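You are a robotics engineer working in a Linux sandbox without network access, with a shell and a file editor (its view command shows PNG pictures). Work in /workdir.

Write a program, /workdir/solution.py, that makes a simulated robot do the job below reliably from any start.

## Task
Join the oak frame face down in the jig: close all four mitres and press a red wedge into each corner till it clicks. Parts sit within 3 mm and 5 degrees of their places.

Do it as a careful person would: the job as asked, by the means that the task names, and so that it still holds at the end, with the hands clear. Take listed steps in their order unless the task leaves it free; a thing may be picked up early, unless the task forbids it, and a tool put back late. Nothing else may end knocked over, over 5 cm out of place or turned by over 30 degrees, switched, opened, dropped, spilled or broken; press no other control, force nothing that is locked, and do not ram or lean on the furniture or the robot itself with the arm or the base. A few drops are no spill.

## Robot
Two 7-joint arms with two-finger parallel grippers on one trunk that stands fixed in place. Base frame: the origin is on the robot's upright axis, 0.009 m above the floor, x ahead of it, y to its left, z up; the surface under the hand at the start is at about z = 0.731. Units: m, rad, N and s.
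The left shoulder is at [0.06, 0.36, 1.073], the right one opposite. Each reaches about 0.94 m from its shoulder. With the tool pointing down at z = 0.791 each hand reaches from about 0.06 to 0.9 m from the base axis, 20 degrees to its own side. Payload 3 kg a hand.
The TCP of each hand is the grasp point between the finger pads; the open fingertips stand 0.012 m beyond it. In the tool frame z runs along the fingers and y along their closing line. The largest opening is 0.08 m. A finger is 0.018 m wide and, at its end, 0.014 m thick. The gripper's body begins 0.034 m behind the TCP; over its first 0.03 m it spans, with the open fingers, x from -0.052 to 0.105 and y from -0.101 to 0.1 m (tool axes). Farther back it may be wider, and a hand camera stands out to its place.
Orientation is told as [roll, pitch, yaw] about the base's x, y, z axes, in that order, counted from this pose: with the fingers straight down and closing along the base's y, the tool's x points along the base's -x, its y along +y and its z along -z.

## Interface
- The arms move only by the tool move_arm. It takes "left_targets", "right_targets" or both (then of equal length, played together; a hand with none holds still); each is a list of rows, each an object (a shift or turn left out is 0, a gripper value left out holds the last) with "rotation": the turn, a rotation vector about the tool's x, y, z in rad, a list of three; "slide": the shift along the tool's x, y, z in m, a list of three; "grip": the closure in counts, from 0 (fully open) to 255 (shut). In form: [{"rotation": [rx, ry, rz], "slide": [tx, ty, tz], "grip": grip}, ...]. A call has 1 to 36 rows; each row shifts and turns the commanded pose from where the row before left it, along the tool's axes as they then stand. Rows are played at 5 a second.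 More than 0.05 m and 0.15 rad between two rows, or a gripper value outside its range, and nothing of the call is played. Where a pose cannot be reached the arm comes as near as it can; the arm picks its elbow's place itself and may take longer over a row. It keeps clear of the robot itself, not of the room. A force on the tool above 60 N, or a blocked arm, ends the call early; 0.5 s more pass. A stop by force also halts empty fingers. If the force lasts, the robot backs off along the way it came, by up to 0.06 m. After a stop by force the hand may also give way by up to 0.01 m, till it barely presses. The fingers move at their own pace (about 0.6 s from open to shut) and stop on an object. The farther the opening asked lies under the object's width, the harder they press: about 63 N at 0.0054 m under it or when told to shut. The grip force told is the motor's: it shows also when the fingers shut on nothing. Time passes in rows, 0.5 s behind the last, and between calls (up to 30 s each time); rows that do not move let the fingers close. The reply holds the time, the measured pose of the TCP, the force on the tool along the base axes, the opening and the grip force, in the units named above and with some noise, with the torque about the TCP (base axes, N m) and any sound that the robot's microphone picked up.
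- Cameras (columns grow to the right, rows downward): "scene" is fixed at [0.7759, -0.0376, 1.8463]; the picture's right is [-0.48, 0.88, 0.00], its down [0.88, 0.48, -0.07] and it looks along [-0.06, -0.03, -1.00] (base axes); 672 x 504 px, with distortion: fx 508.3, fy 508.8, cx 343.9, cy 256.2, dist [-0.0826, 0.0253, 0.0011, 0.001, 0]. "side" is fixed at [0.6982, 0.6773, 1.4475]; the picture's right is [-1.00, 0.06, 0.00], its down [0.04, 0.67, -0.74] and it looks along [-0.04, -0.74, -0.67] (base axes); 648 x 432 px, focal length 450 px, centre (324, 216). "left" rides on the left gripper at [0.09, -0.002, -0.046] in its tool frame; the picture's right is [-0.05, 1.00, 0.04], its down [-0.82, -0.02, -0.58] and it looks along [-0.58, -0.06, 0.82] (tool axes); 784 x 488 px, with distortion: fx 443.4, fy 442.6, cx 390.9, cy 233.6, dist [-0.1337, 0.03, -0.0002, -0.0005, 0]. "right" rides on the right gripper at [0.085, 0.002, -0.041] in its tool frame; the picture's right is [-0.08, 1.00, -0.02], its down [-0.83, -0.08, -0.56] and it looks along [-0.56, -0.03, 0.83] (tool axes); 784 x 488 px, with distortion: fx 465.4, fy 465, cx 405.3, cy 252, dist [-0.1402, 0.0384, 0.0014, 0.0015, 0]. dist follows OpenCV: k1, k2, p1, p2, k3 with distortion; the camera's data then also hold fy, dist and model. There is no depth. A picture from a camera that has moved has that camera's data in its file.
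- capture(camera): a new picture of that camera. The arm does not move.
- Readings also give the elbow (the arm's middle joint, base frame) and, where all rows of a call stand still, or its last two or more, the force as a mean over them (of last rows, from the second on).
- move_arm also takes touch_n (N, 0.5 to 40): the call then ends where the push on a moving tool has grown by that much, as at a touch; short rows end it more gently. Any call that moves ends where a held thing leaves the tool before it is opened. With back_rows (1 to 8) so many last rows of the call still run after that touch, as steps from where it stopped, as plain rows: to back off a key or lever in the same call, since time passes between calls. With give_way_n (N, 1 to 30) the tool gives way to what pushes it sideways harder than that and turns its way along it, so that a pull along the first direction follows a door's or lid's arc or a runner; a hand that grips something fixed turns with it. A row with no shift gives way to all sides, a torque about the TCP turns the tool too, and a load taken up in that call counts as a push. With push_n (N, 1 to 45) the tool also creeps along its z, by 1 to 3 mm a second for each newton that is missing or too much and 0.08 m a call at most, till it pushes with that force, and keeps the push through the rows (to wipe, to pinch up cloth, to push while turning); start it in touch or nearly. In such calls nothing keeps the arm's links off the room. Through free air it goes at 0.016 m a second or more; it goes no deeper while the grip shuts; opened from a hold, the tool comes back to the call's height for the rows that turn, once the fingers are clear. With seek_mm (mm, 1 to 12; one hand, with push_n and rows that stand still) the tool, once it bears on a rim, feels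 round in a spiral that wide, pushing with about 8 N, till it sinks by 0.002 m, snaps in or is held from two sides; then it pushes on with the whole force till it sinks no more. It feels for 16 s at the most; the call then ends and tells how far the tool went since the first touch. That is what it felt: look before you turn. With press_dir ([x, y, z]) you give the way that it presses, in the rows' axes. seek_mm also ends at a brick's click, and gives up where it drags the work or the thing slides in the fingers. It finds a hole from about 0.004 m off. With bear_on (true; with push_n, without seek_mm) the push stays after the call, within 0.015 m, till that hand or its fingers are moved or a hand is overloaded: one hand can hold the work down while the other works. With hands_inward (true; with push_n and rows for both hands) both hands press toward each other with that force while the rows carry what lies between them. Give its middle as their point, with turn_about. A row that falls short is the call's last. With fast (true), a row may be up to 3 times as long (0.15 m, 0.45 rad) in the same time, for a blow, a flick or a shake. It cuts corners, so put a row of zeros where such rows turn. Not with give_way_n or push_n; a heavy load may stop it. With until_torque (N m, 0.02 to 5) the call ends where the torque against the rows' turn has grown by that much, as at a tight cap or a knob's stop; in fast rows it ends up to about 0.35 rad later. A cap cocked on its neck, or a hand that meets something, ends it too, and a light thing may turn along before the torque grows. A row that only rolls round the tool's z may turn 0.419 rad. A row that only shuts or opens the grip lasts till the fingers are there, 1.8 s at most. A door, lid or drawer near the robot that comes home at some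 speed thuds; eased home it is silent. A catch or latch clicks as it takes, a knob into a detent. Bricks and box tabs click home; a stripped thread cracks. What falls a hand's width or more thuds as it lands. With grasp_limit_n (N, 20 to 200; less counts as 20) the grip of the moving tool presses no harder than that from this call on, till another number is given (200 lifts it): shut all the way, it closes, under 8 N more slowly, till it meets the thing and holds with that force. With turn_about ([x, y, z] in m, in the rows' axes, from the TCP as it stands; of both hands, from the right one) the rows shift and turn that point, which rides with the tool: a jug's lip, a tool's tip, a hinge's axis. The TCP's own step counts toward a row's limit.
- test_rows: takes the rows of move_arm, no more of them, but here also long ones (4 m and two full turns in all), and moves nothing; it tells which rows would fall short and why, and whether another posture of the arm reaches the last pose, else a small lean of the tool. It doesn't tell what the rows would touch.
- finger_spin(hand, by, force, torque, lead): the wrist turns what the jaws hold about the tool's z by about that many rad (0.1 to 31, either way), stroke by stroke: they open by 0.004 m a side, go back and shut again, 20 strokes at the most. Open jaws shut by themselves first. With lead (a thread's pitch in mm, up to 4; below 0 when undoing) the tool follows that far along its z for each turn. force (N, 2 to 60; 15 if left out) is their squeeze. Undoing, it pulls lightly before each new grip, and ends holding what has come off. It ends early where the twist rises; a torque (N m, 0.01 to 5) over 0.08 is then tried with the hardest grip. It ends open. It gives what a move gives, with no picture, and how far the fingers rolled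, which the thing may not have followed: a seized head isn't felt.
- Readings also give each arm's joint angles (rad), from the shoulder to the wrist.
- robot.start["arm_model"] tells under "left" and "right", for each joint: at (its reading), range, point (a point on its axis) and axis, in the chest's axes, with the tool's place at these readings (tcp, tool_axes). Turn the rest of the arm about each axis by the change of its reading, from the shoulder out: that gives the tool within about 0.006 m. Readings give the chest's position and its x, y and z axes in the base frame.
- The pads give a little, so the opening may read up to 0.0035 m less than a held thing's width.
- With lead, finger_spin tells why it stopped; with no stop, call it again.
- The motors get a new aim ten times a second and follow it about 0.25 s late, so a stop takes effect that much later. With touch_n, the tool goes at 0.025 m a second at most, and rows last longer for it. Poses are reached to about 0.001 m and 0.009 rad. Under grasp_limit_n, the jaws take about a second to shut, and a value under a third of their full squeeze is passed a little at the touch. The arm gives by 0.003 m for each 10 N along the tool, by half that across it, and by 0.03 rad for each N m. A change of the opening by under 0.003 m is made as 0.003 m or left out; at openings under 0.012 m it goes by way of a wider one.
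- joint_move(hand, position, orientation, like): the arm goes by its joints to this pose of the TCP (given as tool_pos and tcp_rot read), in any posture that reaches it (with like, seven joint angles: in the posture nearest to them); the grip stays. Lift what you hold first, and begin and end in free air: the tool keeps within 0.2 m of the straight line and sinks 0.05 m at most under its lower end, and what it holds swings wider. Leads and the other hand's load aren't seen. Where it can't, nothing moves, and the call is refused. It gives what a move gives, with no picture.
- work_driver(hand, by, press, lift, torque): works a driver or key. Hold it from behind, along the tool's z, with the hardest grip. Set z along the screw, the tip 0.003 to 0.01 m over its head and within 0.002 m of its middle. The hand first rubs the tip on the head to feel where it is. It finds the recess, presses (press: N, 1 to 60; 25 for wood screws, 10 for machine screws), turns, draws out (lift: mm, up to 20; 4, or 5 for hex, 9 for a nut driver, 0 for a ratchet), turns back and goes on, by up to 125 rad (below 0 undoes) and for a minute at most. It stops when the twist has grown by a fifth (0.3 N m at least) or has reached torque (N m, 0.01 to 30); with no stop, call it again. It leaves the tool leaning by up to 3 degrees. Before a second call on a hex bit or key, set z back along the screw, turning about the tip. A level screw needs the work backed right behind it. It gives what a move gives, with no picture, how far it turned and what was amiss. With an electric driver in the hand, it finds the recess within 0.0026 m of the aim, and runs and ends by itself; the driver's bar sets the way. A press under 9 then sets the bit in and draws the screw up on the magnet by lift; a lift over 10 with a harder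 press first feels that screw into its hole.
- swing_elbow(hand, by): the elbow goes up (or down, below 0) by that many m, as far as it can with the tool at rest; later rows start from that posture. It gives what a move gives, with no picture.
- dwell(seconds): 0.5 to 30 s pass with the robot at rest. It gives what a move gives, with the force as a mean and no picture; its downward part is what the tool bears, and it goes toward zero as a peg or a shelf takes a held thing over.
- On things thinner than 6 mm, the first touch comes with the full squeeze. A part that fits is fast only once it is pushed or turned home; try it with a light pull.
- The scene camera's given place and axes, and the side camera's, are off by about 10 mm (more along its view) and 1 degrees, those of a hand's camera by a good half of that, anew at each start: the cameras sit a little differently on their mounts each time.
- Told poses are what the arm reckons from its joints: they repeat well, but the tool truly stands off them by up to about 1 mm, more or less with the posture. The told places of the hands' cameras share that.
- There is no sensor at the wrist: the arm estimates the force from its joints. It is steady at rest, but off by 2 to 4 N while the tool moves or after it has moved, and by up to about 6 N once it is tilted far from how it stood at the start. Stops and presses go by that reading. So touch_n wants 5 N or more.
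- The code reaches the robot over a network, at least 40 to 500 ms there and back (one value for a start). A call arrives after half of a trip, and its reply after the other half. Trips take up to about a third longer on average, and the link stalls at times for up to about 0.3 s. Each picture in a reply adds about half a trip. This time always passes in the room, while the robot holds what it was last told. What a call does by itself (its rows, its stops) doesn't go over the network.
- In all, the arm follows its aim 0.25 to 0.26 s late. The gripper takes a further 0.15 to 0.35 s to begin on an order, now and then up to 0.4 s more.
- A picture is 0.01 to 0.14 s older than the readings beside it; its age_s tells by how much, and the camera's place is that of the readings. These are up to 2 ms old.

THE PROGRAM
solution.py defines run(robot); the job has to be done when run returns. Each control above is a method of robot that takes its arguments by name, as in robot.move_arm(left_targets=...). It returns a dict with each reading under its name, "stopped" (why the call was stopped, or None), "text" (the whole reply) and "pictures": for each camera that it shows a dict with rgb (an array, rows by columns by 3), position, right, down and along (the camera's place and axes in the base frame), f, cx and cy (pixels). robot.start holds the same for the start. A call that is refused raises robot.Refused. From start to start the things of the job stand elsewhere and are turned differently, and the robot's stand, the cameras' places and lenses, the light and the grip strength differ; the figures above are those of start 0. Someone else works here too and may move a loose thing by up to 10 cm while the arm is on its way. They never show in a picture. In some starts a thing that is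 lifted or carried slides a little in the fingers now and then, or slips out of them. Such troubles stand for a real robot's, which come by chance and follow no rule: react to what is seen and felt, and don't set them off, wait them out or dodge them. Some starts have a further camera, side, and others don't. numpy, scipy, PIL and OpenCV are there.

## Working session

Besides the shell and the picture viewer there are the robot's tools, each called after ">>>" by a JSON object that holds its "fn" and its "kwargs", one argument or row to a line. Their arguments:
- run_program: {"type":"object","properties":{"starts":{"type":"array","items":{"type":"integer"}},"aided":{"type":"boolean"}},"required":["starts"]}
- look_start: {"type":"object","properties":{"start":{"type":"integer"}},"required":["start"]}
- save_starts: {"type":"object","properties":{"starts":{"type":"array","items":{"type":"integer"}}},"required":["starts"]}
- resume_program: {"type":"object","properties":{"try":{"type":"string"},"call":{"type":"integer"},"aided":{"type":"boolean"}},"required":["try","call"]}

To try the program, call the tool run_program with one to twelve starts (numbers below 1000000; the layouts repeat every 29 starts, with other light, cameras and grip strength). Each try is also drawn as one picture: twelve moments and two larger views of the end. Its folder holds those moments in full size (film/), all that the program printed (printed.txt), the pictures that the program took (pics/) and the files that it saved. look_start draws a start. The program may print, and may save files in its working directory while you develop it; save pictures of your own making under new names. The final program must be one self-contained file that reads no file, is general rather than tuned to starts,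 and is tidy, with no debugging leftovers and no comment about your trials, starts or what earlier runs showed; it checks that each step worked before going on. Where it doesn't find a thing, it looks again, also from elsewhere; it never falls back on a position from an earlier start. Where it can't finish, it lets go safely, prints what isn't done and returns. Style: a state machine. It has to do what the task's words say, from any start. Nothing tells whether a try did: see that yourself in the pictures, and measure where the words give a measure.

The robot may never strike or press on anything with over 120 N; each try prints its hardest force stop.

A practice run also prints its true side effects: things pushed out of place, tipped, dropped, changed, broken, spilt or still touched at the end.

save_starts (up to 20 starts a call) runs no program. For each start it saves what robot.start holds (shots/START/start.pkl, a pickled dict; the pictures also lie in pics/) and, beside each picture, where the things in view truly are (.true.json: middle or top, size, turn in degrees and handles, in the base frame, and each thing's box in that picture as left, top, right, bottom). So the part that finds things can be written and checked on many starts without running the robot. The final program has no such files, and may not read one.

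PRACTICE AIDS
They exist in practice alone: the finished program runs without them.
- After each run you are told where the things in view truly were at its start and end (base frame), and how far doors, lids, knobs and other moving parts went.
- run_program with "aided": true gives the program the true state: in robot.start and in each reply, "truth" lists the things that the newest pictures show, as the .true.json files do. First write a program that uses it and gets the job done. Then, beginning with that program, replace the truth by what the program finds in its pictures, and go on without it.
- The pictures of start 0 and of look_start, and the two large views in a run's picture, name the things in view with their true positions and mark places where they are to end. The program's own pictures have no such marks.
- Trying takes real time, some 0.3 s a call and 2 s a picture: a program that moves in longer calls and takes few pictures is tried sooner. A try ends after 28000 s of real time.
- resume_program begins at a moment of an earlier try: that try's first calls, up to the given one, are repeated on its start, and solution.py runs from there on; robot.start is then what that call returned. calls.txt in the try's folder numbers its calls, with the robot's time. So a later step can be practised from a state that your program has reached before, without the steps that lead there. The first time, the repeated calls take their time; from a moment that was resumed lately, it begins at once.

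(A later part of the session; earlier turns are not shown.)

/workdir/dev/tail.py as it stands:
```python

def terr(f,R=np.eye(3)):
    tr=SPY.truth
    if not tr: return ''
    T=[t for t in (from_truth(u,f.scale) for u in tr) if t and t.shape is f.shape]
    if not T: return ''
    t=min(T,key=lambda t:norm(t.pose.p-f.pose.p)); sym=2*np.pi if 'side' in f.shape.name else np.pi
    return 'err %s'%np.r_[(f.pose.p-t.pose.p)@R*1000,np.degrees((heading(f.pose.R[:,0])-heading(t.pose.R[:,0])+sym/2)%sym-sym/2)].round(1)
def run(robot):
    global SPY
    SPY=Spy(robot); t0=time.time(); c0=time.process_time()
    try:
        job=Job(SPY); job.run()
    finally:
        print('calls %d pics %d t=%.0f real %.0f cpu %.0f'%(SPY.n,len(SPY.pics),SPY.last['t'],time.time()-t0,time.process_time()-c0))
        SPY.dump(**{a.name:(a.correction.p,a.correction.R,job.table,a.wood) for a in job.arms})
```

```bash
cd /workdir && cat src/60_job.py
```

```text
# ---------------------------------------------------------------- the job

ROUGH_TABLE = 0.74
HEADROOM = 0.062
HOVER = 0.055
MOST_SETBACKS = 16
CALIBRATION_VIEWS = [(-2.3, 0, 0.2), (-1.6, 0.3, 0.3), (-0.8, 0.6, 0.28), (-0.8, 0, 0.19), (0, 0.3, 0.34),
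                     (0.8, 0.6, 0.19), (0.8, 0, 0.28), (1.6, 0.4, 0.3), (2.3, 0, 0.2)]  # roll, tilt, distance
LOOKOUTS = [(0.04, 0.28), (0.18, 0.32), (-0.14, 0.32), (-0.16, 0.05), (0.16, 0.05), (0.04, 0.45)]  # from the jig


class Job:
    """The state machine. A state is a method that does one step, checks it and returns the next state."""

    def __init__(self, robot):
        self.robot = robot
        self.arms = [Arm(robot, "left"), Arm(robot, "right")]
        self.table = ROUGH_TABLE
        self.bench = self.focus = self.place = self.carry = self.touch = None
        self.holding = False
        self.setbacks = 0

    def run(self):
        state = self.find_jig
        while state:
            log("==", state.__name__)  # DEV
            try:
                state = state()
            except (Setback, self.robot.Refused) as trouble:
                print(f"{state.__name__}: {trouble}")
                log("!!", trouble)  # DEV
                self.setbacks += 1
                state = None if state == self.leave else self.recover if self.setbacks < MOST_SETBACKS else self.leave
        undone = self.undone()
        print("Not done: " + "; ".join(undone) if undone else "The frame is joined and all four wedges are home.")

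    def undone(self):
        if not self.bench:
            return ["the jig was not found, so nothing was joined"]
        return [f"the {place.shape.name} at {place.middle[:2]} mm in the jig"
                for place in self.bench.seats + self.bench.pockets if not place.home]

    # ---- moving and looking

    def go(self, arm, goal):
        """Bring a hand to a pose or above it, with the other arm out of the way."""
        for other in self.arms:
            if other is not arm and norm(other.aim.p - other.rest.p) > 0.01:
                self.cross(other, other.rest)
        self.cross(arm, goal)

    def cross(self, arm, goal):
        """Travel just high enough for the hand and its load to clear what lies on the table."""
        points = hand_points(OPEN, 0)
        if self.holding and arm is self.carry.arm:
            points = np.vstack([points, self.carry.part.at(self.carry.grip.inverse()).corners])
        level = self.table + HEADROOM - min((points @ pose.R[2]).min() for pose in [arm.aim, *arm.path(goal, 0.05, 0.2)])
        if arm.aim.p[2] < level - 2 * MM and not arm.move(arm.aim.moved(Z * (level - arm.aim.p[2]))):
            raise Setback(f"the {arm.name} hand could not rise")
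        arm.travel(goal.moved(Z * max(0, level - goal.p[2])))

    def look_at(self, target, distance, base=0.0, along=None, arms=None):
        """Pictures of a target from above: one, or two from places a base apart. None if no hand gets there."""
        def awkwardness(choice):
            arm, pose = choice
            camera = pose.R @ arm.mount.R
            askew = 0 if along is None else 1 - abs(camera[:, 0] @ along)
            roll = abs(arm.posture(pose)[2] - arm.posture(arm.aim)[2])
            return 2 * np.arccos(-camera[2, 2]) + 2 * askew + 0.15 * roll + norm(pose.p - arm.aim.p)

        choices = [(arm, arm.viewpoint(target, distance, yaw, tilt)) for arm in arms or self.arms
                   for yaw in np.arange(16) * np.pi / 8 for tilt in (-0.1, 0.2, 0.5, 0.8)]
        for arm, pose in sorted(choices, key=awkwardness):
            step = pose.R @ arm.mount.R @ [0.45, 0.22, 0] * base
            poses = [pose.moved(step), pose.moved(-step)] if base else [pose]
            if all(arm.slack(pose) > 0.01 and pose.p[2] > self.table + HEADROOM + TIP for pose in poses):
                return [self.look_from(arm, pose) for pose in poses]
        return []

    def look_from(self, arm, pose):
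        self.go(arm, pose)
        view = arm.look()
        if self.bench:
            self.bench.ground.add(view)
        return view

    def lower(self, arm, *poses):
        """Come down through poses, the last part of the way by touch. Gives how far above the last one it ended."""
        if not arm.move(Pose([*poses[0].p[:2], poses[-1].p[2] + 0.026], poses[0].R)):
            raise Setback(f"the {arm.name} hand stopped on its way down")
        arm.move(*poses, step=2.5 * MM, touch_n=8)
        log("   lowered", (arm.tool.p - poses[-1].p) * 1000, np.degrees(rotvec(arm.tool.R @ poses[-1].R.T)))  # DEV
        return arm.tool.p[2] - poses[-1].p[2]

    def let_go(self):
        arm = self.carry.arm
        arm.grip(self.carry.gaps[1])
        self.holding = False
        arm.move(arm.aim.moved(Z * 0.03), step=0.01)

    def press(self, part, point, forces):
        """Press on a part with the shut fingertips, with one force after another till it clicks. True if it did."""
        touch = self.bench.plan_touch(part, point)
        if not touch:
            raise Setback(f"no hand can press on the {part.shape.name}")
        arm, (pose,) = touch
        if norm(arm.aim.p - pose.p) > 0.05 or norm(rotvec(arm.aim.R.T @ pose.R)) > 0.2:
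            self.go(arm, pose.moved(Z * 0.03))
        arm.move(pose.moved(Z * 0.018), gap=0, rest=2)
        clicks = arm.clicks
        for force in forces:
            arm.move(pose.moved(-Z * 0.022), step=1.5 * MM, touch_n=force)
            log("   press", force, (arm.tool.p - pose.p) * 1000, arm.clicks - clicks)  # DEV
            if arm.clicks > clicks:
                break
        arm.move(pose.moved(Z * 0.03), step=0.01)
        return arm.clicks > clicks

    # ---- measuring

    def parts_near(self, spot, along=None, arms=None):
        """From close by: the sides that lie along a line through a spot or, with no line, the wedge there."""
        scale = self.bench.jig.scale
        if along is None:
            views = self.look_at(spot, 0.17, 0.08, arms=arms) or self.look_at(spot, 0.26, 0.1, arms=arms)
            return [wedge] if views and (wedge := find_wedge(views, spot, scale)) else []
        views = self.look_at(spot, 0.27, 0.1, along, arms)
        sides = find_sides(views, spot[2] - SIDE_HEIGHT / 2, scale) if views else []
        return [side for side in sides if side.support > 0.42
                and all(view.shows(view.project(side.edges)).mean() > 0.85 for view in views)]

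    def adopt(self, parts):
        """Take note of parts that are new: as loose, or as started in a pocket."""
        bench = self.bench
        for part in parts:
            if any(overlap(part, other) for other in bench.others(bench.jig)):
                continue
            log("   adopt", desc(part), terr(part))  # DEV
            for pocket in bench.pockets if part.shape is WEDGE else ():
                mouth = pocket.pose(bench.jig).p
                if norm((part.pose.p - mouth)[:2]) < 3 * MM and 1.5 * MM < mouth[2] - part.foot < 0.017:
                    pocket.part = part
                    break
            else:
                bench.loose.append(part)

    def measure_jig(self, arms=None):
        """Fit the jig anew and see which of its seats have a side in them."""
        bench = self.bench
        views = self.look_at(bench.jig.pose.p, 0.32, 0.13, bench.jig.pose.R[:, 0], arms)
        if not views:
            raise Setback("no hand can look at the jig")
        jig = fit(bench.jig, views, spread(2, 2, 0.05, 1), bench.others(bench.jig))
        log("   jig", desc(jig), terr(jig))  # DEV
        if jig.support < 0.35:
            jig = find_jig(views, self.table, MM)
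        if jig is None:
            self.bench = None
            raise Setback("the jig is not where it was")
        bench.jig = jig
        for seat in bench.seats:
            due = Thing(seat.shape, seat.pose(jig), jig.scale)
            side = fit(due, views, spread(0.7, 0.3, 0.01, 0.4), bench.others(seat.part), search=False)
            askew = fit(due, views, spread(2, 4, 1.5, 1), bench.others(seat.part))
            gain = askew.support - side.support  # DEV
            side = askew if askew.support > side.support + 0.14 else side
            if is_oak(side):  # DEV
                log("   seat", desc(side.at(due.pose.inverse() @ side.pose)), norm(side.corners - due.corners).max() * 1000, gain)  # DEV
            offsets = side.corners - due.corners
            seat.home = is_oak(side) and norm(offsets).max() < 1.8 * MM
            stuck = is_oak(side) and norm(offsets[:, :2]).max() < 3 * MM and 1.5 * MM < offsets[:, 2].max() < 0.0115
            seat.part = due if seat.home else side if stuck else None
            if seat.part:
                bench.loose = [part for part in bench.loose if not overlap(part, side)]

    def measure_pocket(self, arm):
        """Fit the mouth of the pocket that is to be filled, from close by."""
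        due = Thing(POCKET, self.place.pose(self.bench.jig), self.bench.jig.scale)
        views = self.look_at(due.pose.p, 0.16, 0.08, arms=[arm])
        self.mouth = fit(due, views, spread(0.8, 0.5, 0.01, 0.5)) if views else due
        log("   pocket", desc(self.mouth.at(due.pose.inverse() @ self.mouth.pose)))  # DEV
        if self.mouth.support < 0.35:
            raise Setback("the pocket is not where it should be")

    def update_grip(self, view):
        """See whether the load has slid in the fingers, and allow for it."""
        carry = self.carry
        held, view = carry.part.at(carry.grip.inverse()), view.within(carry.arm.tool)
        seen = fit(held, [view], spread(3, 2, 3, 0.3) * [1, 0.1, 1, 0.1, 1, 1, 0])
        slid = held.at(held.pose.moved((seen.pose.p - held.pose.p) * (X + Z), rotvec(seen.pose.R @ held.pose.R.T) * Y))
        log("   held %.2f" % seen.support, (seen.pose.p - held.pose.p) * 1000, np.degrees(rotvec(seen.pose.R @ held.pose.R.T)), terr(held.at(carry.arm.tool @ held.pose), carry.arm.tool.R))  # DEV
        if seen.support > 0.3 and norm(slid.corners - held.corners).max() > 1.2 * MM:
            carry.grip = slid.pose.inverse()
            log("   SLID")  # DEV

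    # ---- states

    def find_jig(self):
        """Find the jig roughly: with the fixed cameras, else with those on the hands."""
        for arm in self.arms:
            self.cross(arm, arm.rest)
        fixed = (View(self.robot.capture(camera=name)["pictures"][name])
                 for name in ("scene", "side") if name in self.robot.start["pictures"])
        moving = (view for x, y in itertools.product((0.7, 0.55), (0, 0.2, -0.2))
                  for view in self.look_at(np.array([x, y, self.table]), 0.42, along=Y))
        for view in itertools.chain(fixed, moving) if self.setbacks % 2 == 0 else moving:
            if jig := find_jig([view], self.table, 1.5 * MM):
                self.focus, self.jig_axis = jig.pose.p, jig.pose.R[:, 0]
                return self.calibrate
        raise Setback("the jig is not in sight")

    def calibrate(self):
        """Settle how the cameras sit on the hands, the table's height, and the jig's place and size."""
        views, heights = [], []
        for arm in self.arms:
            middle = np.append(self.focus[:2] + (-0.15 - 0.02 * (self.setbacks % 3), 0.1 * arm.side), self.table)
            yaw = heading(middle - arm.shoulder) - arm.side * np.pi / 4
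            poses = [arm.viewpoint(middle, distance, yaw + roll, tilt) for roll, tilt, distance in CALIBRATION_VIEWS]
            own = [self.look_from(arm, pose) for pose in poses if arm.slack(pose) > 0]
            arm.correction, arm.wood, height = calibrate(own, middle)
            views += own
            heights.append(height)
        self.table = np.mean(heights)
        close = self.look_at(np.append(self.focus[:2], self.table), 0.35, 0.13, self.jig_axis)
        jig = close and find_jig(close, self.table, MM)
        if not jig:
            raise Setback("the jig is not where it seemed to be")
        log("   jig", desc(jig), terr(jig))  # DEV
        self.bench = Bench(self.arms, Ground(self.table), jig)
        for view in views + close:
            self.bench.ground.add(view)
        return self.survey

    def survey(self):
        """Look over the table, starting where the last trouble was, till every part is accounted for."""
        bench, height = self.bench, self.table + BOARD + 0.012 * (self.setbacks % 3 == 2)
        drift = turn(Z * 2.4 * self.setbacks) @ X * 0.03
        around = [bench.jig.pose.p + drift + (x, y * side, 0) for x, y in LOOKOUTS for side in (-1, 1)]
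        for target in [self.focus] * (self.setbacks > 0) + around:
            for view in self.look_at(np.append(target[:2], height), 0.4, along=Y) if bench.missing(LONG, SHORT, WEDGE) else ():
                for side in find_sides([view], height, bench.jig.scale) if bench.missing(LONG, SHORT) else ():
                    if bench.missing(LONG, SHORT) and not any(overlap(side, other) for other in bench.others(bench.jig)):
                        self.adopt(self.parts_near(side.pose.p, side.pose.R[:, 0]))
                for blob in red_blobs(view, height + 5 * MM):
                    ray = view.hit(middle_of(blob), self.table + np.linspace(0, 0.05, 12)[:, None])
                    known = any(norm(ray - part.pose.p).min() < 0.01 for part in bench.others() if part.shape is WEDGE)
                    if bench.missing(WEDGE) and not known:
                        self.adopt(self.parts_near(ray[4]))
        return self.choose

    def choose(self):
        """Decide on the next step: the sides first, beginning with the farthest seat, then the wedges."""
        bench = self.bench
        places = [seat for seat in bench.seats if not seat.home] or [pocket for pocket in bench.pockets if not pocket.home]
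        if not places:
            return self.check_frame
        places.sort(key=lambda place: (not place.part, -min(norm(place.pose(bench.jig).p - arm.shoulder) for arm in self.arms)))
        self.place = places[0]
        if self.place.part:
            return self.press_wedge if self.place.shape is WEDGE else self.press_side
        if not any(seat.home for seat in bench.seats):
            places = places[:1]
        parts = sorted(bench.loose, key=lambda part: min(norm(part.pose.p - arm.shoulder) for arm in self.arms))
        pairs = [(part, place) for place in places for part in parts if part.shape is place.shape]
        on_jig = [(part, places[0]) for part in parts if (abs(bench.jig.pose.local(part.edges)) < bench.jig.half + Z).all(1).any()]
        for part, self.place in pairs:
            if carry := bench.plan_fit(part, self.place):
                self.carry = carry
                return self.sight_place
        for part, place in pairs + on_jig:
            if carry := bench.plan_aside(part, place):
                self.carry, self.place = carry, None
                return self.pick
        for part, _ in pairs + on_jig:
            if touch := bench.plan_drag(part):
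                self.touch = touch
                bench.loose.remove(part)
                return self.drag
        bench.loose.clear()
        raise Setback(f"no {places[0].shape.name} is in sight and within reach")

    def sight_place(self):
        """Measure the place with the hand that is to fill it, so that the hand's own errors cancel."""
        carry, before = self.carry, self.place.pose(self.bench.jig)
        if carry.part.shape is WEDGE:
            self.measure_pocket(carry.arm)
        elif self.bench.jig.views[0].arm is not carry.arm:
            self.measure_jig([carry.arm])
        carry.goal = before.inverse() @ carry.goal
        return self.pick if carry.part in self.bench.loose and not self.place.part else self.choose

    def pick(self):
        bench, carry = self.bench, self.carry
        arm, part = carry.arm, carry.part
        log("   plan", arm.name, desc(part), "grip", carry.grip.p * 1000, np.degrees(yaw_and_lean(carry.grip.R)[1]), np.array(carry.gaps) * 1000, desc(part.at(carry.goal)))  # DEV
        bench.loose.remove(part)
        self.focus = part.pose.p
        views = part.views
        if views[0].arm is not arm:
            views = self.look_at(part.pose.p, 0.17 + part.half[0], 0.09, part.pose.R[:, 0], [arm]) or views
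        self.go(arm, (part.pose @ carry.grip).moved(Z * HOVER))
        arm.grip(carry.gaps[0])
        view = arm.look()
        carry.part = part = fit(part, [*views, view], spread(1, 1.5, 0.1, 0.5, 0.3 * MM / part.half[0]), bench.others())
        log("   hover %.2f" % fit(part, [view], spread(0.3, 0.3, 0.3, 0.3), bench.others(), search=False).support, desc(part), terr(part))  # DEV
        if fit(part, [view], spread(0.3, 0.3, 0.3, 0.3), bench.others(), search=False).support < 0.33:
            raise Setback(f"the {part.shape.name} is not where it was")
        tool = part.pose @ carry.grip
        bench.failed_grips.append(tool)
        if self.lower(arm, tool.moved(unit(Z - tool.R[:, 1] * tool.R[2, 1]) * 0.015), tool) > 1.5 * MM:
            raise Setback(f"the fingers met something beside the {part.shape.name}")
        carry.grip = carry.grip.moved(carry.grip.R @ (tool.local(arm.tool.p) * [1, 0, 1]))
        arm.grip(0)
        if not -4.5 * MM < arm.gap - carry.width < 1.5 * MM:
            arm.grip(max(carry.gaps[0], arm.gap + 5 * MM))
            raise Setback(f"the fingers missed the {part.shape.name}")
        self.holding = True
        if self.place is None:
            return self.lay_aside
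        return self.start_wedge if part.shape is WEDGE else self.lay_side

    def bring(self, pose):
        """Carry the load to above a pose and see how it lies in the fingers."""
        carry = self.carry
        self.go(carry.arm, (pose @ carry.grip).moved(Z * 0.045))
        self.focus = pose.p
        view = carry.arm.look()
        if carry.arm.gap < carry.width - 5 * MM:
            raise Setback(f"the {carry.part.shape.name} slipped from the fingers")
        if carry.part.shape is not WEDGE:
            self.update_grip(view)
        else:  # DEV
            log("   heldw", terr(carry.part.at(carry.arm.tool @ carry.grip.inverse()), carry.arm.tool.R))  # DEV
        return view

    def lay_side(self):
        """Lower a side into its seat, a little outside of it while it passes its neighbours' mitres."""
        bench, carry, seat = self.bench, self.carry, self.place
        goal = seat.pose(bench.jig) @ carry.goal
        self.bring(goal)
        arm, tool = carry.arm, goal @ carry.grip
        way = np.array([(0, -4, 17.5), (0, 0.4, 16), (0, 0.4, 7), (0, 0, 0)]) * MM * bench.jig.scale
        if not any(self.lower(arm, *(tool.moved(goal.R @ (offset + X * shift * MM)) for offset in way)) < 0.012
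                   for shift in (0, 1.5, -1.5)):
            raise Setback(f"the {seat.shape.name} does not go into its seat")
        arm.grip(carry.width + 4 * MM)
        self.holding = False
        push = -goal.R[:, 1] * (X + Y) * ((arm.gap - carry.width) / 2 + 0.5 * MM)
        arm.move(tool, tool.moved(push), step=2.5 * MM, touch_n=8)
        log("   pushed", (arm.tool.p - tool.p) @ goal.R * 1000)  # DEV
        arm.move(tool.moved(Z * (arm.aim.p[2] - tool.p[2] + 2 * MM)), tool.moved(Z * 0.045), step=0.008, gap=carry.gaps[1])
        self.measure_jig([arm])
        if not seat.part:
            raise Setback(f"the {seat.shape.name} does not lie true in its seat")
        return self.choose

    def press_side(self):
        """Press down the high end of a side that has stuck in its seat."""
        seat, side = self.place, self.place.part
        ends = side.place(RABBET_WALL - Y * 5 * MM + np.outer((-0.6, 0.6), X) * side.shape.half)
        self.focus = side.pose.p
        self.press(side, max(ends, key=lambda end: end[2]), [15])
        self.measure_jig()
        if not seat.home:
            seat.part = None
            self.adopt(self.parts_near(side.pose.p, side.pose.R[:, 0]))
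            self.setbacks += 1
        return self.survey

    def start_wedge(self):
        """Set a wedge into the mouth of its pocket."""
        carry = self.carry
        view = self.bring(self.mouth.pose @ carry.goal)
        mouth = fit(self.mouth, [*self.mouth.views, view], spread(0.5, 0.5, 0.01, 0.3), search=False)
        log("   mouth %.2f" % fit(mouth, [view], spread(0.3, 0.3, 0.1, 0.3), search=False).support, (mouth.pose.p - self.mouth.pose.p) * 1000)  # DEV
        if fit(mouth, [view], spread(0.3, 0.3, 0.1, 0.3), search=False).support < 0.2:
            raise Setback("the pocket is not where it was")
        tool = mouth.pose @ carry.goal @ carry.grip
        across = unit(np.cross(tool.R[:, 1], Z))
        if not any(self.lower(carry.arm, tool.moved(across * shift * MM)) < 1.2 * MM for shift in (0, 1.2, -1.2)):
            raise Setback("the wedge does not go into its pocket")
        self.let_go()
        self.place.part = carry.part.at(mouth.pose @ carry.goal)
        return self.press_wedge

    def press_wedge(self):
        """Press a started wedge down with the shut fingertips, harder each time, till it clicks."""
        pocket, wedge = self.place, self.place.part
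        self.focus = mouth = np.append(wedge.pose.p[:2], pocket.pose(self.bench.jig).p[2])
        pocket.part = None
        if not self.press(wedge, mouth, (12, 22, 32, 40)):
            raise Setback("the wedge did not click")
        pocket.part, pocket.home = wedge.at(Pose(mouth - Z * wedge.half[2], wedge.pose.R)), True
        return self.choose

    def lay_aside(self):
        """Put the load down on the bare table, to be taken up again with a better grip."""
        carry = self.carry
        self.bring(carry.goal)
        self.lower(carry.arm, carry.goal @ carry.grip)
        self.let_go()
        self.adopt(self.parts_near(carry.goal.p, None if carry.part.shape is WEDGE else carry.goal.R[:, 0]))
        return self.survey

    def drag(self):
        """Draw a part that cannot be gripped into the open, with the shut fingertips on its upper face."""
        arm, (start, end) = self.touch
        self.focus = end.p
        self.go(arm, start.moved(Z * HOVER))
        arm.grip(0)
        if abs(self.lower(arm, start.moved(-Z * 6 * MM)) - 6 * MM) < 4 * MM:
            arm.move(arm.aim.moved(end.p - start.p), step=6 * MM, push_n=10, press_dir=(-start.R[2]).tolist())
        arm.move(arm.aim.moved(Z * 0.04), step=0.01)
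        self.setbacks += 1
        return self.survey

    def check_frame(self):
        """A last look: four sides in their seats and a wedge in each corner."""
        self.measure_jig()
        jig = self.bench.jig
        for pocket in self.bench.pockets:
            mouth = pocket.pose(jig).p
            if not any(norm(view.hit(middle_of(blob), mouth[2]) - mouth) < 3 * MM
                       for view in jig.views for blob in red_blobs(view, mouth[2])):
                pocket.part, pocket.home = None, False
        if self.undone():
            raise Setback("the frame is not whole")
        return self.leave

    def recover(self):
        """Put back what is held, lift the hands, and take stock again."""
        if self.holding:
            carry, self.focus = self.carry, self.carry.arm.tool.p
            carry.arm.grip(0)
            if carry.arm.gap > 4 * MM:
                self.bring(carry.part.pose)
                self.lower(carry.arm, carry.part.pose @ carry.grip)
            carry.gaps = carry.gaps[::-1]
            self.let_go()
        if not self.bench:
            return self.find_jig
        self.measure_jig()
        return self.survey

    def leave(self):
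        """Set down what is still held and take both hands away."""
        if self.holding:
            arm = self.carry.arm
            arm.move(Pose([*arm.aim.p[:2], self.table + TIP], arm.aim.R), step=3 * MM, touch_n=8)
            self.let_go()
        for arm in sorted(self.arms, key=lambda arm: arm.aim.p[2]):
            self.cross(arm, arm.rest)
        return None


def run(robot):
    Job(robot).run()
```

```bash
cd /workdir && cat src/20_view.py src/40_calibrate.py src/45_find.py
```

```text
# ---------------------------------------------------------------- pictures

def warmth(colour):
    return np.log((colour[..., 0] + 8) / (colour[..., 2] + 8))


def redness(colour):
    return np.log((colour[..., 0] + 8) / (colour[..., 1:].max(-1) + 8))


class View:
    """A picture with its lens and the camera's pose: as told, and as corrected."""

    def __init__(self, picture, arm=None):
        self.arm = arm
        self.rgb = np.asarray(picture["rgb"], np.float32)
        self.size = np.array(self.rgb.shape[1::-1])
        axes = np.column_stack([picture[key] for key in ("right", "down", "along")])
        self.told = Pose(picture["position"], turn(rotvec(axes)))
        self.pose = self.told @ arm.correction if arm else self.told
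        self.focal = np.array([picture["f"], picture.get("fy", picture["f"])])
        self.centre = np.array([picture["cx"], picture["cy"]])
        self.dist = np.array(picture.get("dist", np.zeros(5)), float)
        self.open = np.ones(self.rgb.shape[:2], np.uint8)

    def within(self, frame):
        """The same view, told in the axes of a frame."""
        view = copy.copy(self)
        view.pose = frame.inverse() @ self.pose
        return view

    def distort(self, xy):
        k1, k2, p1, p2, k3 = self.dist
        x, y = xy[..., 0], xy[..., 1]
        r = np.minimum(x * x + y * y, 2.0)
        gain = 1 + r * (k1 + r * (k2 + r * k3))
        return np.stack([x * gain + 2 * p1 * x * y + p2 * (r + 2 * x * x),
                         y * gain + 2 * p2 * x * y + p1 * (r + 2 * y * y)], -1)

    def project(self, points):
        q = self.pose.local(points)
        xy = np.clip(q[..., :2] / np.maximum(q[..., 2:], 1e-6), -4, 4)
        return self.distort(xy) * self.focal + self.centre

    def rays(self, pixels):
        """Directions in the camera's own axes."""
        target = (np.asarray(pixels, float) - self.centre) / self.focal
        xy = target.copy()
        for _ in range(15):
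            xy += target - self.distort(xy)
        return np.concatenate([xy, np.ones_like(xy[..., :1])], -1)

    def hit(self, pixels, height):
        ray = self.rays(pixels) @ self.pose.R.T
        return self.pose.p + ray * (height - self.pose.p[2]) / np.minimum(ray[..., 2:], -1e-3)

    def shows(self, pixels, margin=3):
        cells = np.clip(np.round(pixels), 0, self.size - 1).astype(int)
        framed = ((pixels >= margin) & (pixels < self.size - 1 - margin)).all(-1)
        return framed & (self.open[cells[..., 1], cells[..., 0]] > 0)

    def cover(self, points):
        """Rule out the part of the picture that a convex body hides."""
        cv2.fillConvexPoly(self.open, cv2.convexHull(self.project(points).astype(np.int32)), 0)

    def sample(self, pixels, image=None):
        return cv2.remap(self.rgb if image is None else image, pixels.astype(np.float32), None,
                         cv2.INTER_CUBIC, borderMode=cv2.BORDER_REPLICATE)

    def from_above(self, points):
        """The colours at a lattice of points, and which of them are in the picture."""
        pixels = self.project(points)
        return np.maximum(self.sample(pixels), 0), self.shows(pixels)


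class Edges:
    """Colour steps in the pictures, searched across those edges of a thing that should be in sight."""

    STEP = 0.5

    def __init__(self, thing, views, reach, others=()):
        self.offsets = np.arange(-reach, reach + 0.1, self.STEP)
        scans = [self.scan(thing, view, others) for view in views]
        self.slopes, contrast = (np.concatenate(part) for part in zip(*scans))
        before, here, after = contrast[:, :-2], contrast[:, 1:-1], contrast[:, 2:]
        peak = (here > before) & (here >= after)
        shift = (after - before) / np.maximum(2 * (2 * here - before - after), 1e-9)
        self.places = self.offsets[1:-1] + self.STEP * shift * peak
        self.weights = peak * here ** 2 / (here ** 2 + 0.06 ** 2)

    def scan(self, thing, view, others):
        points = thing.edges
        pixels = view.project(points)
        sight = points + thing.shape.outward @ thing.pose.R.T * 0.3 * MM
        sight = sight + np.geomspace(0.7 * MM, 0.06, 20)[:, None, None] * unit(view.pose.p - points)
        seen = view.shows(pixels)
        for body in (thing, *others):
            seen &= ~body.holds(sight).any(0)
        if not seen.any():
            return np.zeros((0, 7)), np.zeros((0, len(self.offsets)))
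        points, pixels = points[seen], pixels[seen]
        motion = np.stack([view.project(points + 1e-4 * axis) - pixels for axis in (X, Y, Z)], -1) / 1e-4
        along = unit(np.einsum("nij,nj->ni", motion, thing.shape.tangents[seen] @ thing.pose.R.T))
        across = along[:, ::-1] * [1, -1]
        slope, lever = np.einsum("nij,ni->nj", motion, across), points - thing.pose.p
        line = pixels[:, None] + self.offsets[:, None] * across[:, None]
        colour = np.mean([view.sample(line + k * along[:, None]) for k in (-1.2, 0, 1.2)], 0)
        step = ndimage.gaussian_filter1d(colour, 1.2, 1, order=1, mode="nearest") / self.STEP
        step /= ndimage.gaussian_filter1d(colour, 12, 1, mode="nearest") + 25
        light = step.mean(-1)
        contrast = np.sqrt(light ** 2 + 4 * step.var(-1)) * view.shows(line, 0)
        return np.column_stack([slope, np.cross(lever, slope), (slope * lever).sum(1)]), contrast

    def nearness(self, shifts, blur):
        return self.weights * np.exp(-0.5 * ((self.places - shifts[:, None]) / blur) ** 2)

    def support(self, change=np.zeros(7), blur=0.9):
        return self.nearness(self.slopes @ change, blur).max(1).sum() / (len(self.slopes) + 8)

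    def best_changes(self, spread, count):
        """Of many trial changes of pose, those that lay the most edges on colour steps."""
        table = np.stack([self.nearness(np.full(len(self.slopes), at), 1.8).max(1) for at in self.offsets], 1)
        trials = np.random.default_rng(0).normal(size=(1500, 7)) * spread
        cells = np.round((trials @ self.slopes.T - self.offsets[0]) / self.STEP).astype(int)
        scores = table[np.arange(len(table)), np.clip(cells, 0, table.shape[1] - 1)].sum(1)
        return trials[np.argsort(-scores)[:count]]

    def settle(self, change, spread, drift, blurs):
        """Draw the edges onto the steps near them; spread weighs against leaving the first guess."""
        scaled = self.slopes * spread
        for blur in blurs:
            near = self.nearness(self.slopes @ change, blur) ** 2
            total = near.sum(1) + 1e-9
            weight = total / (total + 0.15) / blur ** 2
            target = (near * self.places).sum(1) / total + self.slopes @ drift
            normal = scaled.T @ (scaled * weight[:, None]) + np.eye(7)
            change = np.linalg.solve(normal, scaled.T @ (weight * target)) * spread - drift
        return change


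def spread(level, height, tilt, yaw, scale=0.0):
    """How far a guess may be off: along x, y, z in mm, about them in degrees, and in scale."""
    return np.array([level * MM, level * MM, height * MM, *np.radians([tilt, tilt, yaw]), scale])


def fit(thing, views, doubt, others=(), search=True):
    """The thing moved so that its edges lie on those in the pictures."""
    drift = np.zeros(7)
    zoom = max(view.focal[0] / norm(view.pose.p - thing.pose.p) for view in views)
    wide = int(np.clip(2.5 * zoom * (norm(doubt[:3]) + doubt[5] * thing.half[0]), 6, 50))
    for reach in ((wide, 6, 5, 4) if search else (6, 5, 4)):
        edges = Edges(thing, views, reach, others)
        if len(edges.slopes) < 12:
            return Thing(thing.shape, thing.pose, thing.scale)
        starts = [np.zeros(7), *(edges.best_changes(doubt, 6) if search else ())]
        blurs = np.geomspace(3.5 if search else reach / 2.5, 1.1, 10)
        change = max((edges.settle(start, doubt, drift, blurs) for start in starts), key=edges.support)
        drift += change
        thing = Thing(thing.shape, thing.pose.moved(change[:3], change[3:6]), thing.scale * (1 + change[6]),
                      edges.support(change), views)
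        search = False
    return thing


# ---------------------------------------------------------------- camera mount

def grain(view, points, margin, wood):
    """The table's grain as seen from above, and where a whole patch of it is in the picture."""
    colour, seen = view.from_above(points)
    seen &= cv2.blur(warmth(colour), (5, 5)) > wood
    light = np.log(colour.sum(-1) + 24)
    seen = cv2.erode(seen.astype(np.uint8), np.ones((margin, margin), np.uint8), borderValue=0)
    return cv2.GaussianBlur(light, (0, 0), 1.0) - cv2.GaussianBlur(light, (0, 0), 4), seen


def peak_offset(scores):
    """Where a clear, rounded peak lies, counted from the middle of the scores; else None."""
    i, j = np.unravel_index(scores.argmax(), scores.shape)
    if scores[i, j] < 0.7 or min(i, j) < 1 or max(i, j) > len(scores) - 2:
        return None
    q = scores[i - 1:i + 2, j - 1:j + 2].astype(float)
    skew = (q[0, 2] + q[2, 0] - q[0, 0] - q[2, 2]) / 4
    curve = np.array([[2 * q[1, 1] - q[0, 1] - q[2, 1], skew], [skew, 2 * q[1, 1] - q[1, 0] - q[1, 2]]])
    if np.linalg.eigvalsh(curve)[0] < 0.015:
        return None
    fine = np.linalg.solve(curve, [q[2, 1] - q[0, 1], q[1, 2] - q[1, 0]]) / 2
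    return fine + (i, j) - len(scores) // 2 if abs(fine).max() < 1 else None


def shared_spots(views, middle, wood, search, cell=0.7 * MM, half=14):
    """Spots on the table that two views show, as rows of: view, view, pixel, pixel."""
    points = middle + lattice(*[np.arange(-350, 350) * cell] * 2, [0])[:, :, 0]
    grains = [grain(view, points, 2 * half + 9, wood) for view in views]
    wide, rows = half + search, []
    inner = np.pad(np.ones((len(points) - 2 * wide,) * 2, np.uint8), wide)
    for a, b in itertools.combinations(range(len(views)), 2):
        (first, seen), (second, also_seen) = grains[a], grains[b]
        spots = cv2.goodFeaturesToTrack(first, 40, 0.01, half, mask=seen & also_seen & inner, blockSize=5)
        for j, i in () if spots is None else spots[:, 0].astype(int):
            offset = peak_offset(cv2.matchTemplate(second[i - wide:i + wide + 1, j - wide:j + wide + 1],
                                                   first[i - half:i + half + 1, j - half:j + half + 1],
                                                   cv2.TM_CCOEFF_NORMED))
            if offset is not None:
                twin = points[i, j] + np.append(offset, 0) * cell
                rows.append([a, b, *views[a].project(points[i, j]), *views[b].project(twin)])
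    return np.array(rows)


def calibrate(views, middle):
    """From views of the table: the correction of the camera's mount, the least warmth of wood, the table's height."""
    places, axes = np.array([view.told.p for view in views]), np.array([view.told.R for view in views])

    def on_table(x, index, rays):
        start = (places + axes @ x[:3])[index]
        rays = np.einsum("nij,nj->ni", (axes @ turn(x[3:6]))[index], rays)
        return (start + rays * (x[6] - start[:, 2:]) / rays[:, 2:])[:, :2]

    def misfit(x, first, second):
        return (on_table(x, *first) - on_table(x, *second)).ravel()

    wood = np.percentile([warmth(view.rgb[::4, ::4]) for view in views], 70) - 0.21
    x = np.append(np.zeros(6), middle[2])
    for search, tolerance in ((45, 2 * MM), (5, 0.4 * MM)):
        spots = shared_spots(views, np.append(middle[:2], x[6]), wood, search)
        if len(spots) < 40:
            raise Setback("too little of the table's grain is in sight")
        pairs = [(spots[:, k].astype(int), views[0].rays(spots[:, 2 + 2 * k:4 + 2 * k])) for k in (0, 1)]
        x = least_squares(misfit, x, loss="cauchy", f_scale=tolerance, x_scale=0.01, args=pairs).x
        correction = Pose(x[:3], turn(x[3:6]))
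        for view in views:
            view.pose = view.told @ correction
    log("calib", len(spots), wood, x * 1000, np.median(abs(misfit(x, *pairs))) * 1000)  # DEV
    if np.median(abs(misfit(x, *pairs))) > 0.5 * MM:
        raise Setback("the views of the table do not agree")
    return correction, wood, x[6]


# ---------------------------------------------------------------- finding things

def edge_maps(view, points, pool):
    """For eight edge directions, how clear an edge lies near each point of a lattice, thinned by pool."""
    colour, seen = view.from_above(points)
    smooth = cv2.GaussianBlur(colour, (0, 0), 0.8)
    down, across = np.gradient(smooth, axis=(0, 1)) / (cv2.blur(colour, (11, 11)) + 25)
    steps = np.array([norm(across * np.cos(a) - down * np.sin(a)) for a in np.arange(8) * np.pi / 8], np.float32)
    steps = np.maximum(steps - 0.7 * np.roll(steps, 4, 0), 0) ** 2 * seen
    return [cv2.blur(cv2.dilate(step / (step + 0.1 ** 2), np.ones((pool + 1,) * 2)), (pool,) * 2)[::pool, ::pool]
            for step in steps]


def outlines(shapes, scales, view, foot, cell, count):
    """Guesses at things that lie flat at the height foot, from their outlines in one view."""
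    frame = view.hit(lattice((0, view.size[0]), (0, view.size[1])).reshape(-1, 2), foot)
    low, high = np.clip([frame.min(0)[:2], frame.max(0)[:2]], (0.2, -0.8), (1.15, 0.8))
    top = shapes[0].corners[:, 2].max()
    level = foot + (top - shapes[0].floor) * np.mean(scales)
    points = lattice(np.arange(low[0], high[0], cell), np.arange(low[1], high[1], cell), [level])[:, :, 0]
    maps, points = [np.pad(m, 70) for m in edge_maps(view, points, 3)], points[::3, ::3]
    rows, columns = points.shape[:2]
    guesses = []
    for shape in shapes:
        upper = (shape.points[:, 2] > -2 * MM) & (abs(shape.tangents[:, 2]) < 0.1)
        trials = list(itertools.product(scales, np.radians(np.arange(0, 180 if shape is JIG else 360, 2.5))))
        scores = np.zeros((len(trials), rows, columns), np.float32)
        for score, (scale, yaw) in zip(scores, trials):
            cells = np.round(shape.points[upper] @ turn(Z * yaw).T * scale / (3 * cell)).astype(int) + 70
            ways = np.round((heading(shape.tangents[upper].T) + yaw) * 8 / np.pi).astype(int) % 8
            for (i, j, _), way in zip(cells, ways):
                score += maps[way][i:i + rows, j:j + columns]
        best = scores.max(0) / upper.sum()
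        peaks = np.argwhere((best == cv2.dilate(best, np.ones((7, 7)))) & (best > 0.3))
        for i, j in sorted(peaks, key=lambda peak: -best[tuple(peak)])[:count]:
            scale, yaw = trials[scores[:, i, j].argmax()]
            middle = np.append(points[i, j, :2], foot - shape.floor * scale)
            guesses.append(Thing(shape, Pose(middle, turn(Z * yaw)), scale, best[i, j]))
    return guesses


def best(things):
    return max(things, key=lambda thing: thing.support, default=None)


def overlap(first, second):
    return any(a.holds(b.place(b.shape.points * 0.7)).mean() > 0.1 for a, b in ((first, second), (second, first)))


def find_jig(views, table, cell):
    """The jig standing on a table of that height, or None."""
    jig = best(outlines((JIG,), (0.94, 0.97, 1, 1.035, 1.07), views[0], table, cell, 3))
    log("jig guess", jig and desc(jig))  # DEV
    if jig is None or jig.support < 0.5:
        return None
    for _ in range(3):
        jig = fit(jig, views, spread(3, 0.01, 0.01, 1.5, 0.02))
        jig = jig.at(jig.pose.moved(Z * (table - jig.foot)))
    return fit(jig, views, spread(1, 2, 0.05, 0.5, 0.01), search=False) if len(views) > 1 else jig


def is_oak(side):
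    """Whether the pictures confirm a side by its edges and by the colour of its upper face."""
    face = side.place(lattice(np.linspace(-0.6, 0.6, 15), (-0.7, -0.2, 0.3), [1])[:, :, 0] * side.shape.half)
    votes = [(warmth(colour) > view.arm.wood)[seen] for view in side.views for colour, seen in [view.from_above(face)]]
    return side.support > 0.35 and sum(map(np.sum, votes)) > 0.8 * sum(map(len, votes))


def fit_side(guess, views):
    """A side fitted to the views. It is taken to lie flat unless a tilt fits clearly better."""
    tilted = fit(guess, views, spread(2, 5, 2.5, 1.5))
    level = Pose(tilted.pose.p, turn(Z * heading(tilted.pose.R[:, 0])))
    flat = fit(tilted.at(level), views, spread(1, 2, 0.01, 0.5), search=False)
    return tilted if tilted.support > flat.support + 0.06 else flat


def find_sides(views, foot, scale):
    """The sides that lie at about that height, best confirmed first."""
    sides = []
    fits = [fit_side(guess, views) for guess in outlines((LONG, SHORT), [scale], views[0], foot, MM, 4)]
    for side in sorted(filter(is_oak, fits), key=lambda side: -side.support):
        if not any(overlap(side, other) for other in sides):
            sides.append(side)
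    return sides


def red_blobs(view, height):
    """The outlines, in pixels, of red patches of a wedge's size at that height; the reddest first."""
    red = cv2.GaussianBlur(redness(view.rgb), (0, 0), 0.7) * view.open
    span = np.ones((int(0.035 * view.focal[0] / max(view.pose.p[2] - height, 0.05)),) * 2)
    labels, _ = ndimage.label((red > 0.42) & (cv2.morphologyEx(red, cv2.MORPH_TOPHAT, span) > 0.3))
    blobs = {}
    for label in np.flatnonzero(np.bincount(labels.ravel()) > 8)[1:]:
        peak = np.percentile(red[labels == label], 90)
        patch = (labels == label) & (red > 0.6 * peak)
        outline = max(cv2.findContours(patch.astype(np.uint8), cv2.RETR_EXTERNAL, cv2.CHAIN_APPROX_NONE)[0], key=len)
        area = cv2.contourArea(view.hit(outline[:, 0], height)[:, :2].astype(np.float32) / MM)
        if peak > 0.55 and 70 < area < 1100 and view.shows(outline[:, 0]).all():
            blobs[peak] = outline[:, 0].astype(float)
    return [blobs[peak] for peak in sorted(blobs, reverse=True)]


def middle_of(outline):
    return np.array(cv2.minAreaRect(outline.astype(np.float32))[0])


def find_wedge(views, spot, scale):
    """The wedge nearest to a spot, however it lies, from its silhouettes in two close views; or None."""
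    blobs = [min(red_blobs(view, spot[2]), key=lambda blob: norm(middle_of(blob) - view.project(spot)), default=None)
             for view in views]
    if any(blob is None for blob in blobs):
        return None
    middle = least_squares(lambda p: np.ravel([view.project(p) - middle_of(blob) for view, blob in zip(views, blobs)]),
                           spot, x_scale=MM).x
    ways = turn(np.outer(np.arange(12) * np.pi / 12, Z))[:, 0, :2].T

    def fits(trials, count, tilt):
        corners = middle + scale * WEDGE.corners @ trials.transpose(0, 2, 1)
        misfit = sum(norm(np.ptp(view.project(corners) @ ways, axis=1) - np.ptp(blob @ ways, axis=0))
                     for view, blob in zip(views, blobs))
        return [fit(Thing(WEDGE, Pose(middle, R @ turn(X * roll)), scale), views, spread(0.5, 1.5, tilt, 3))
                for R in trials[np.argsort(misfit)[:count]] for roll in (0, np.pi / 2)]

    yaws = turn(np.outer(np.radians(np.arange(0, 180, 6)), Z))
    flat = best(fits(yaws, 2, 0.01) + fits(yaws @ turn(Y * np.pi / 2), 2, 0.01))
    tilted = best(fits(Rotation.random(4000, random_state=0).as_matrix(), 12, 6))
    log("wedge", flat.support, tilted.support)  # DEV
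    leaning = abs(tilted.pose.R[2]).max() < np.cos(0.15) and tilted.support > flat.support + 0.05
    wedge = tilted if leaning else flat
    return wedge if wedge.support > 0.42 else None
```

```bash
cd /workdir/dev && ls && cat mk.sh data.py ed.py pics.py && cat spy.py 2>/dev/null; ls ../runs | tail -20
```

```text
base.py
c4.py
cal0.pkl
cal1.pkl
cal1.py
common.py
data.py
e_col.py
e_w1.py
ed.py
f1.py
head.py
k1.py
lib.py
meas.py
mk.sh
pics.py
q1.py
q2.py
q3.py
q4.py
r1.py
st.py
t1.py
t2.py
tail.py
vis0.py
w1.py
w2.py
w3.py
#!/bin/bash
# mk.sh dev | final
cd /workdir
if [ "$1" = final ]; then cat src/*.py | grep -v '# DEV$' > solution.py; else cat src/*.py dev/head.py dev/tail.py > solution.py; fi
python -m py_compile solution.py && wc -l solution.py
from lib import *
import time
STARTS=[0,3,6,8,12,19,24,26,28,45,49,52]
class Fake:
    def __init__(s,st): s.start=st
def dataset(s):
    d=pickle.load(open(f'/workdir/runs/011_start{s}/log.pkl','rb')); G={}
    r=Fake(load(0))
    for i,p in enumerate(d['pics']):
        h=p['cam']
        if h=='scene': G['scene']=[View(p['pic'])]; continue
        a=Arm(r,h); a.reply=p['read']; a.correction=Pose(*d[h][:2]); a.move=lambda **k:0; r.capture=lambda camera:{'pictures':{h:p['pic']}}
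        v=a.look(); v.cam=h
        G.setdefault(d['tags'][i],[]).append(v)
    tr=d['pics'][0]['truth']; sc=tr[0]['size'][0]/.26
    T=[from_truth(t,sc) for t in tr if 'board' not in t['name']]
    for t,u in zip(T,tr): t.tilt=u['tilt']
    return G,T,(d['left'][2]+d['right'][2])/2,sc
def err(f,t,sym=2*np.pi):
    return np.r_[(f.pose.p-t.pose.p)*1000,np.degrees((heading(f.pose.R[:,0])-heading(t.pose.R[:,0])+sym/2)%sym-sym/2)]
import lib
lib.log=lambda *a:None
def runviews(run):
    d=pickle.load(open(glob.glob(f'/workdir/runs/{run}*/log.pkl')[0],'rb')); r=Fake(load(0)); V=[]; A={h:Arm(r,h) for h in('left','right')}
    for p in d['pics']:
        h=p['cam']
        if h not in A: V.append(View(p['pic'])); continue
        a=A[h]; a.reply=p['read']; a.correction=Pose(*d[h][:2]); a.wood=d[h][3]; a.table=d[h][2]; a.move=lambda **k:0; r.capture=lambda camera:{'pictures':{h:p['pic']}}
        v=a.look(); v.tool=a.tool; v.truth=p['truth']; v.n=p['n']; V.append(v)
    return V
def sub(f,a,b,n=1):
    f='/workdir/src/'+f+'.py'; s=open(f).read(); assert s.count(a)>=1,(f,a); open(f,'w').write(s.replace(a,b,n))
def between(f,a,z,b):
    f='/workdir/src/'+f+'.py'; s=open(f).read(); i=s.index(a); j=s.index(z,i+1); open(f,'w').write(s[:i]+b+s[j:])
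# python pics.py RUN idx... [-c cols] [-s scale] -> view/p.png
import sys,argparse
from common import *
ap=argparse.ArgumentParser(); ap.add_argument('run'); ap.add_argument('idx',nargs='+',type=int); ap.add_argument('-c',type=int,default=2); ap.add_argument('-s',type=float,default=1); ap.add_argument('-b',nargs=4,type=int); ap.add_argument('-o',default='p')
a=ap.parse_args()
d=pickle.load(open(glob.glob('/workdir/runs/%s*/log.pkl'%a.run)[0],'rb'))['pics']
ims=[]
for i in a.idx:
    im=np.array(d[i]['pic']['rgb'])
    if a.b: im=im[a.b[1]:a.b[3],a.b[0]:a.b[2]]
    im=cv2.resize(im,None,fx=a.s,fy=a.s,interpolation=cv2.INTER_CUBIC if a.s>1 else cv2.INTER_AREA)
    cv2.putText(im,str(i),(4,18),0,.6,(0,255,255),2); ims.append(im)
save(a.o,tile(ims,a.c)); print(len(d))
011_start3
011_start45
011_start49
011_start52
011_start6
011_start8
012_start3
013_start4
014_start17
014_start21
014_start4
014_start5
015_start0
015_start13
015_start2
015_start24
015_start28
015_start3
015_start6
015_start8
```

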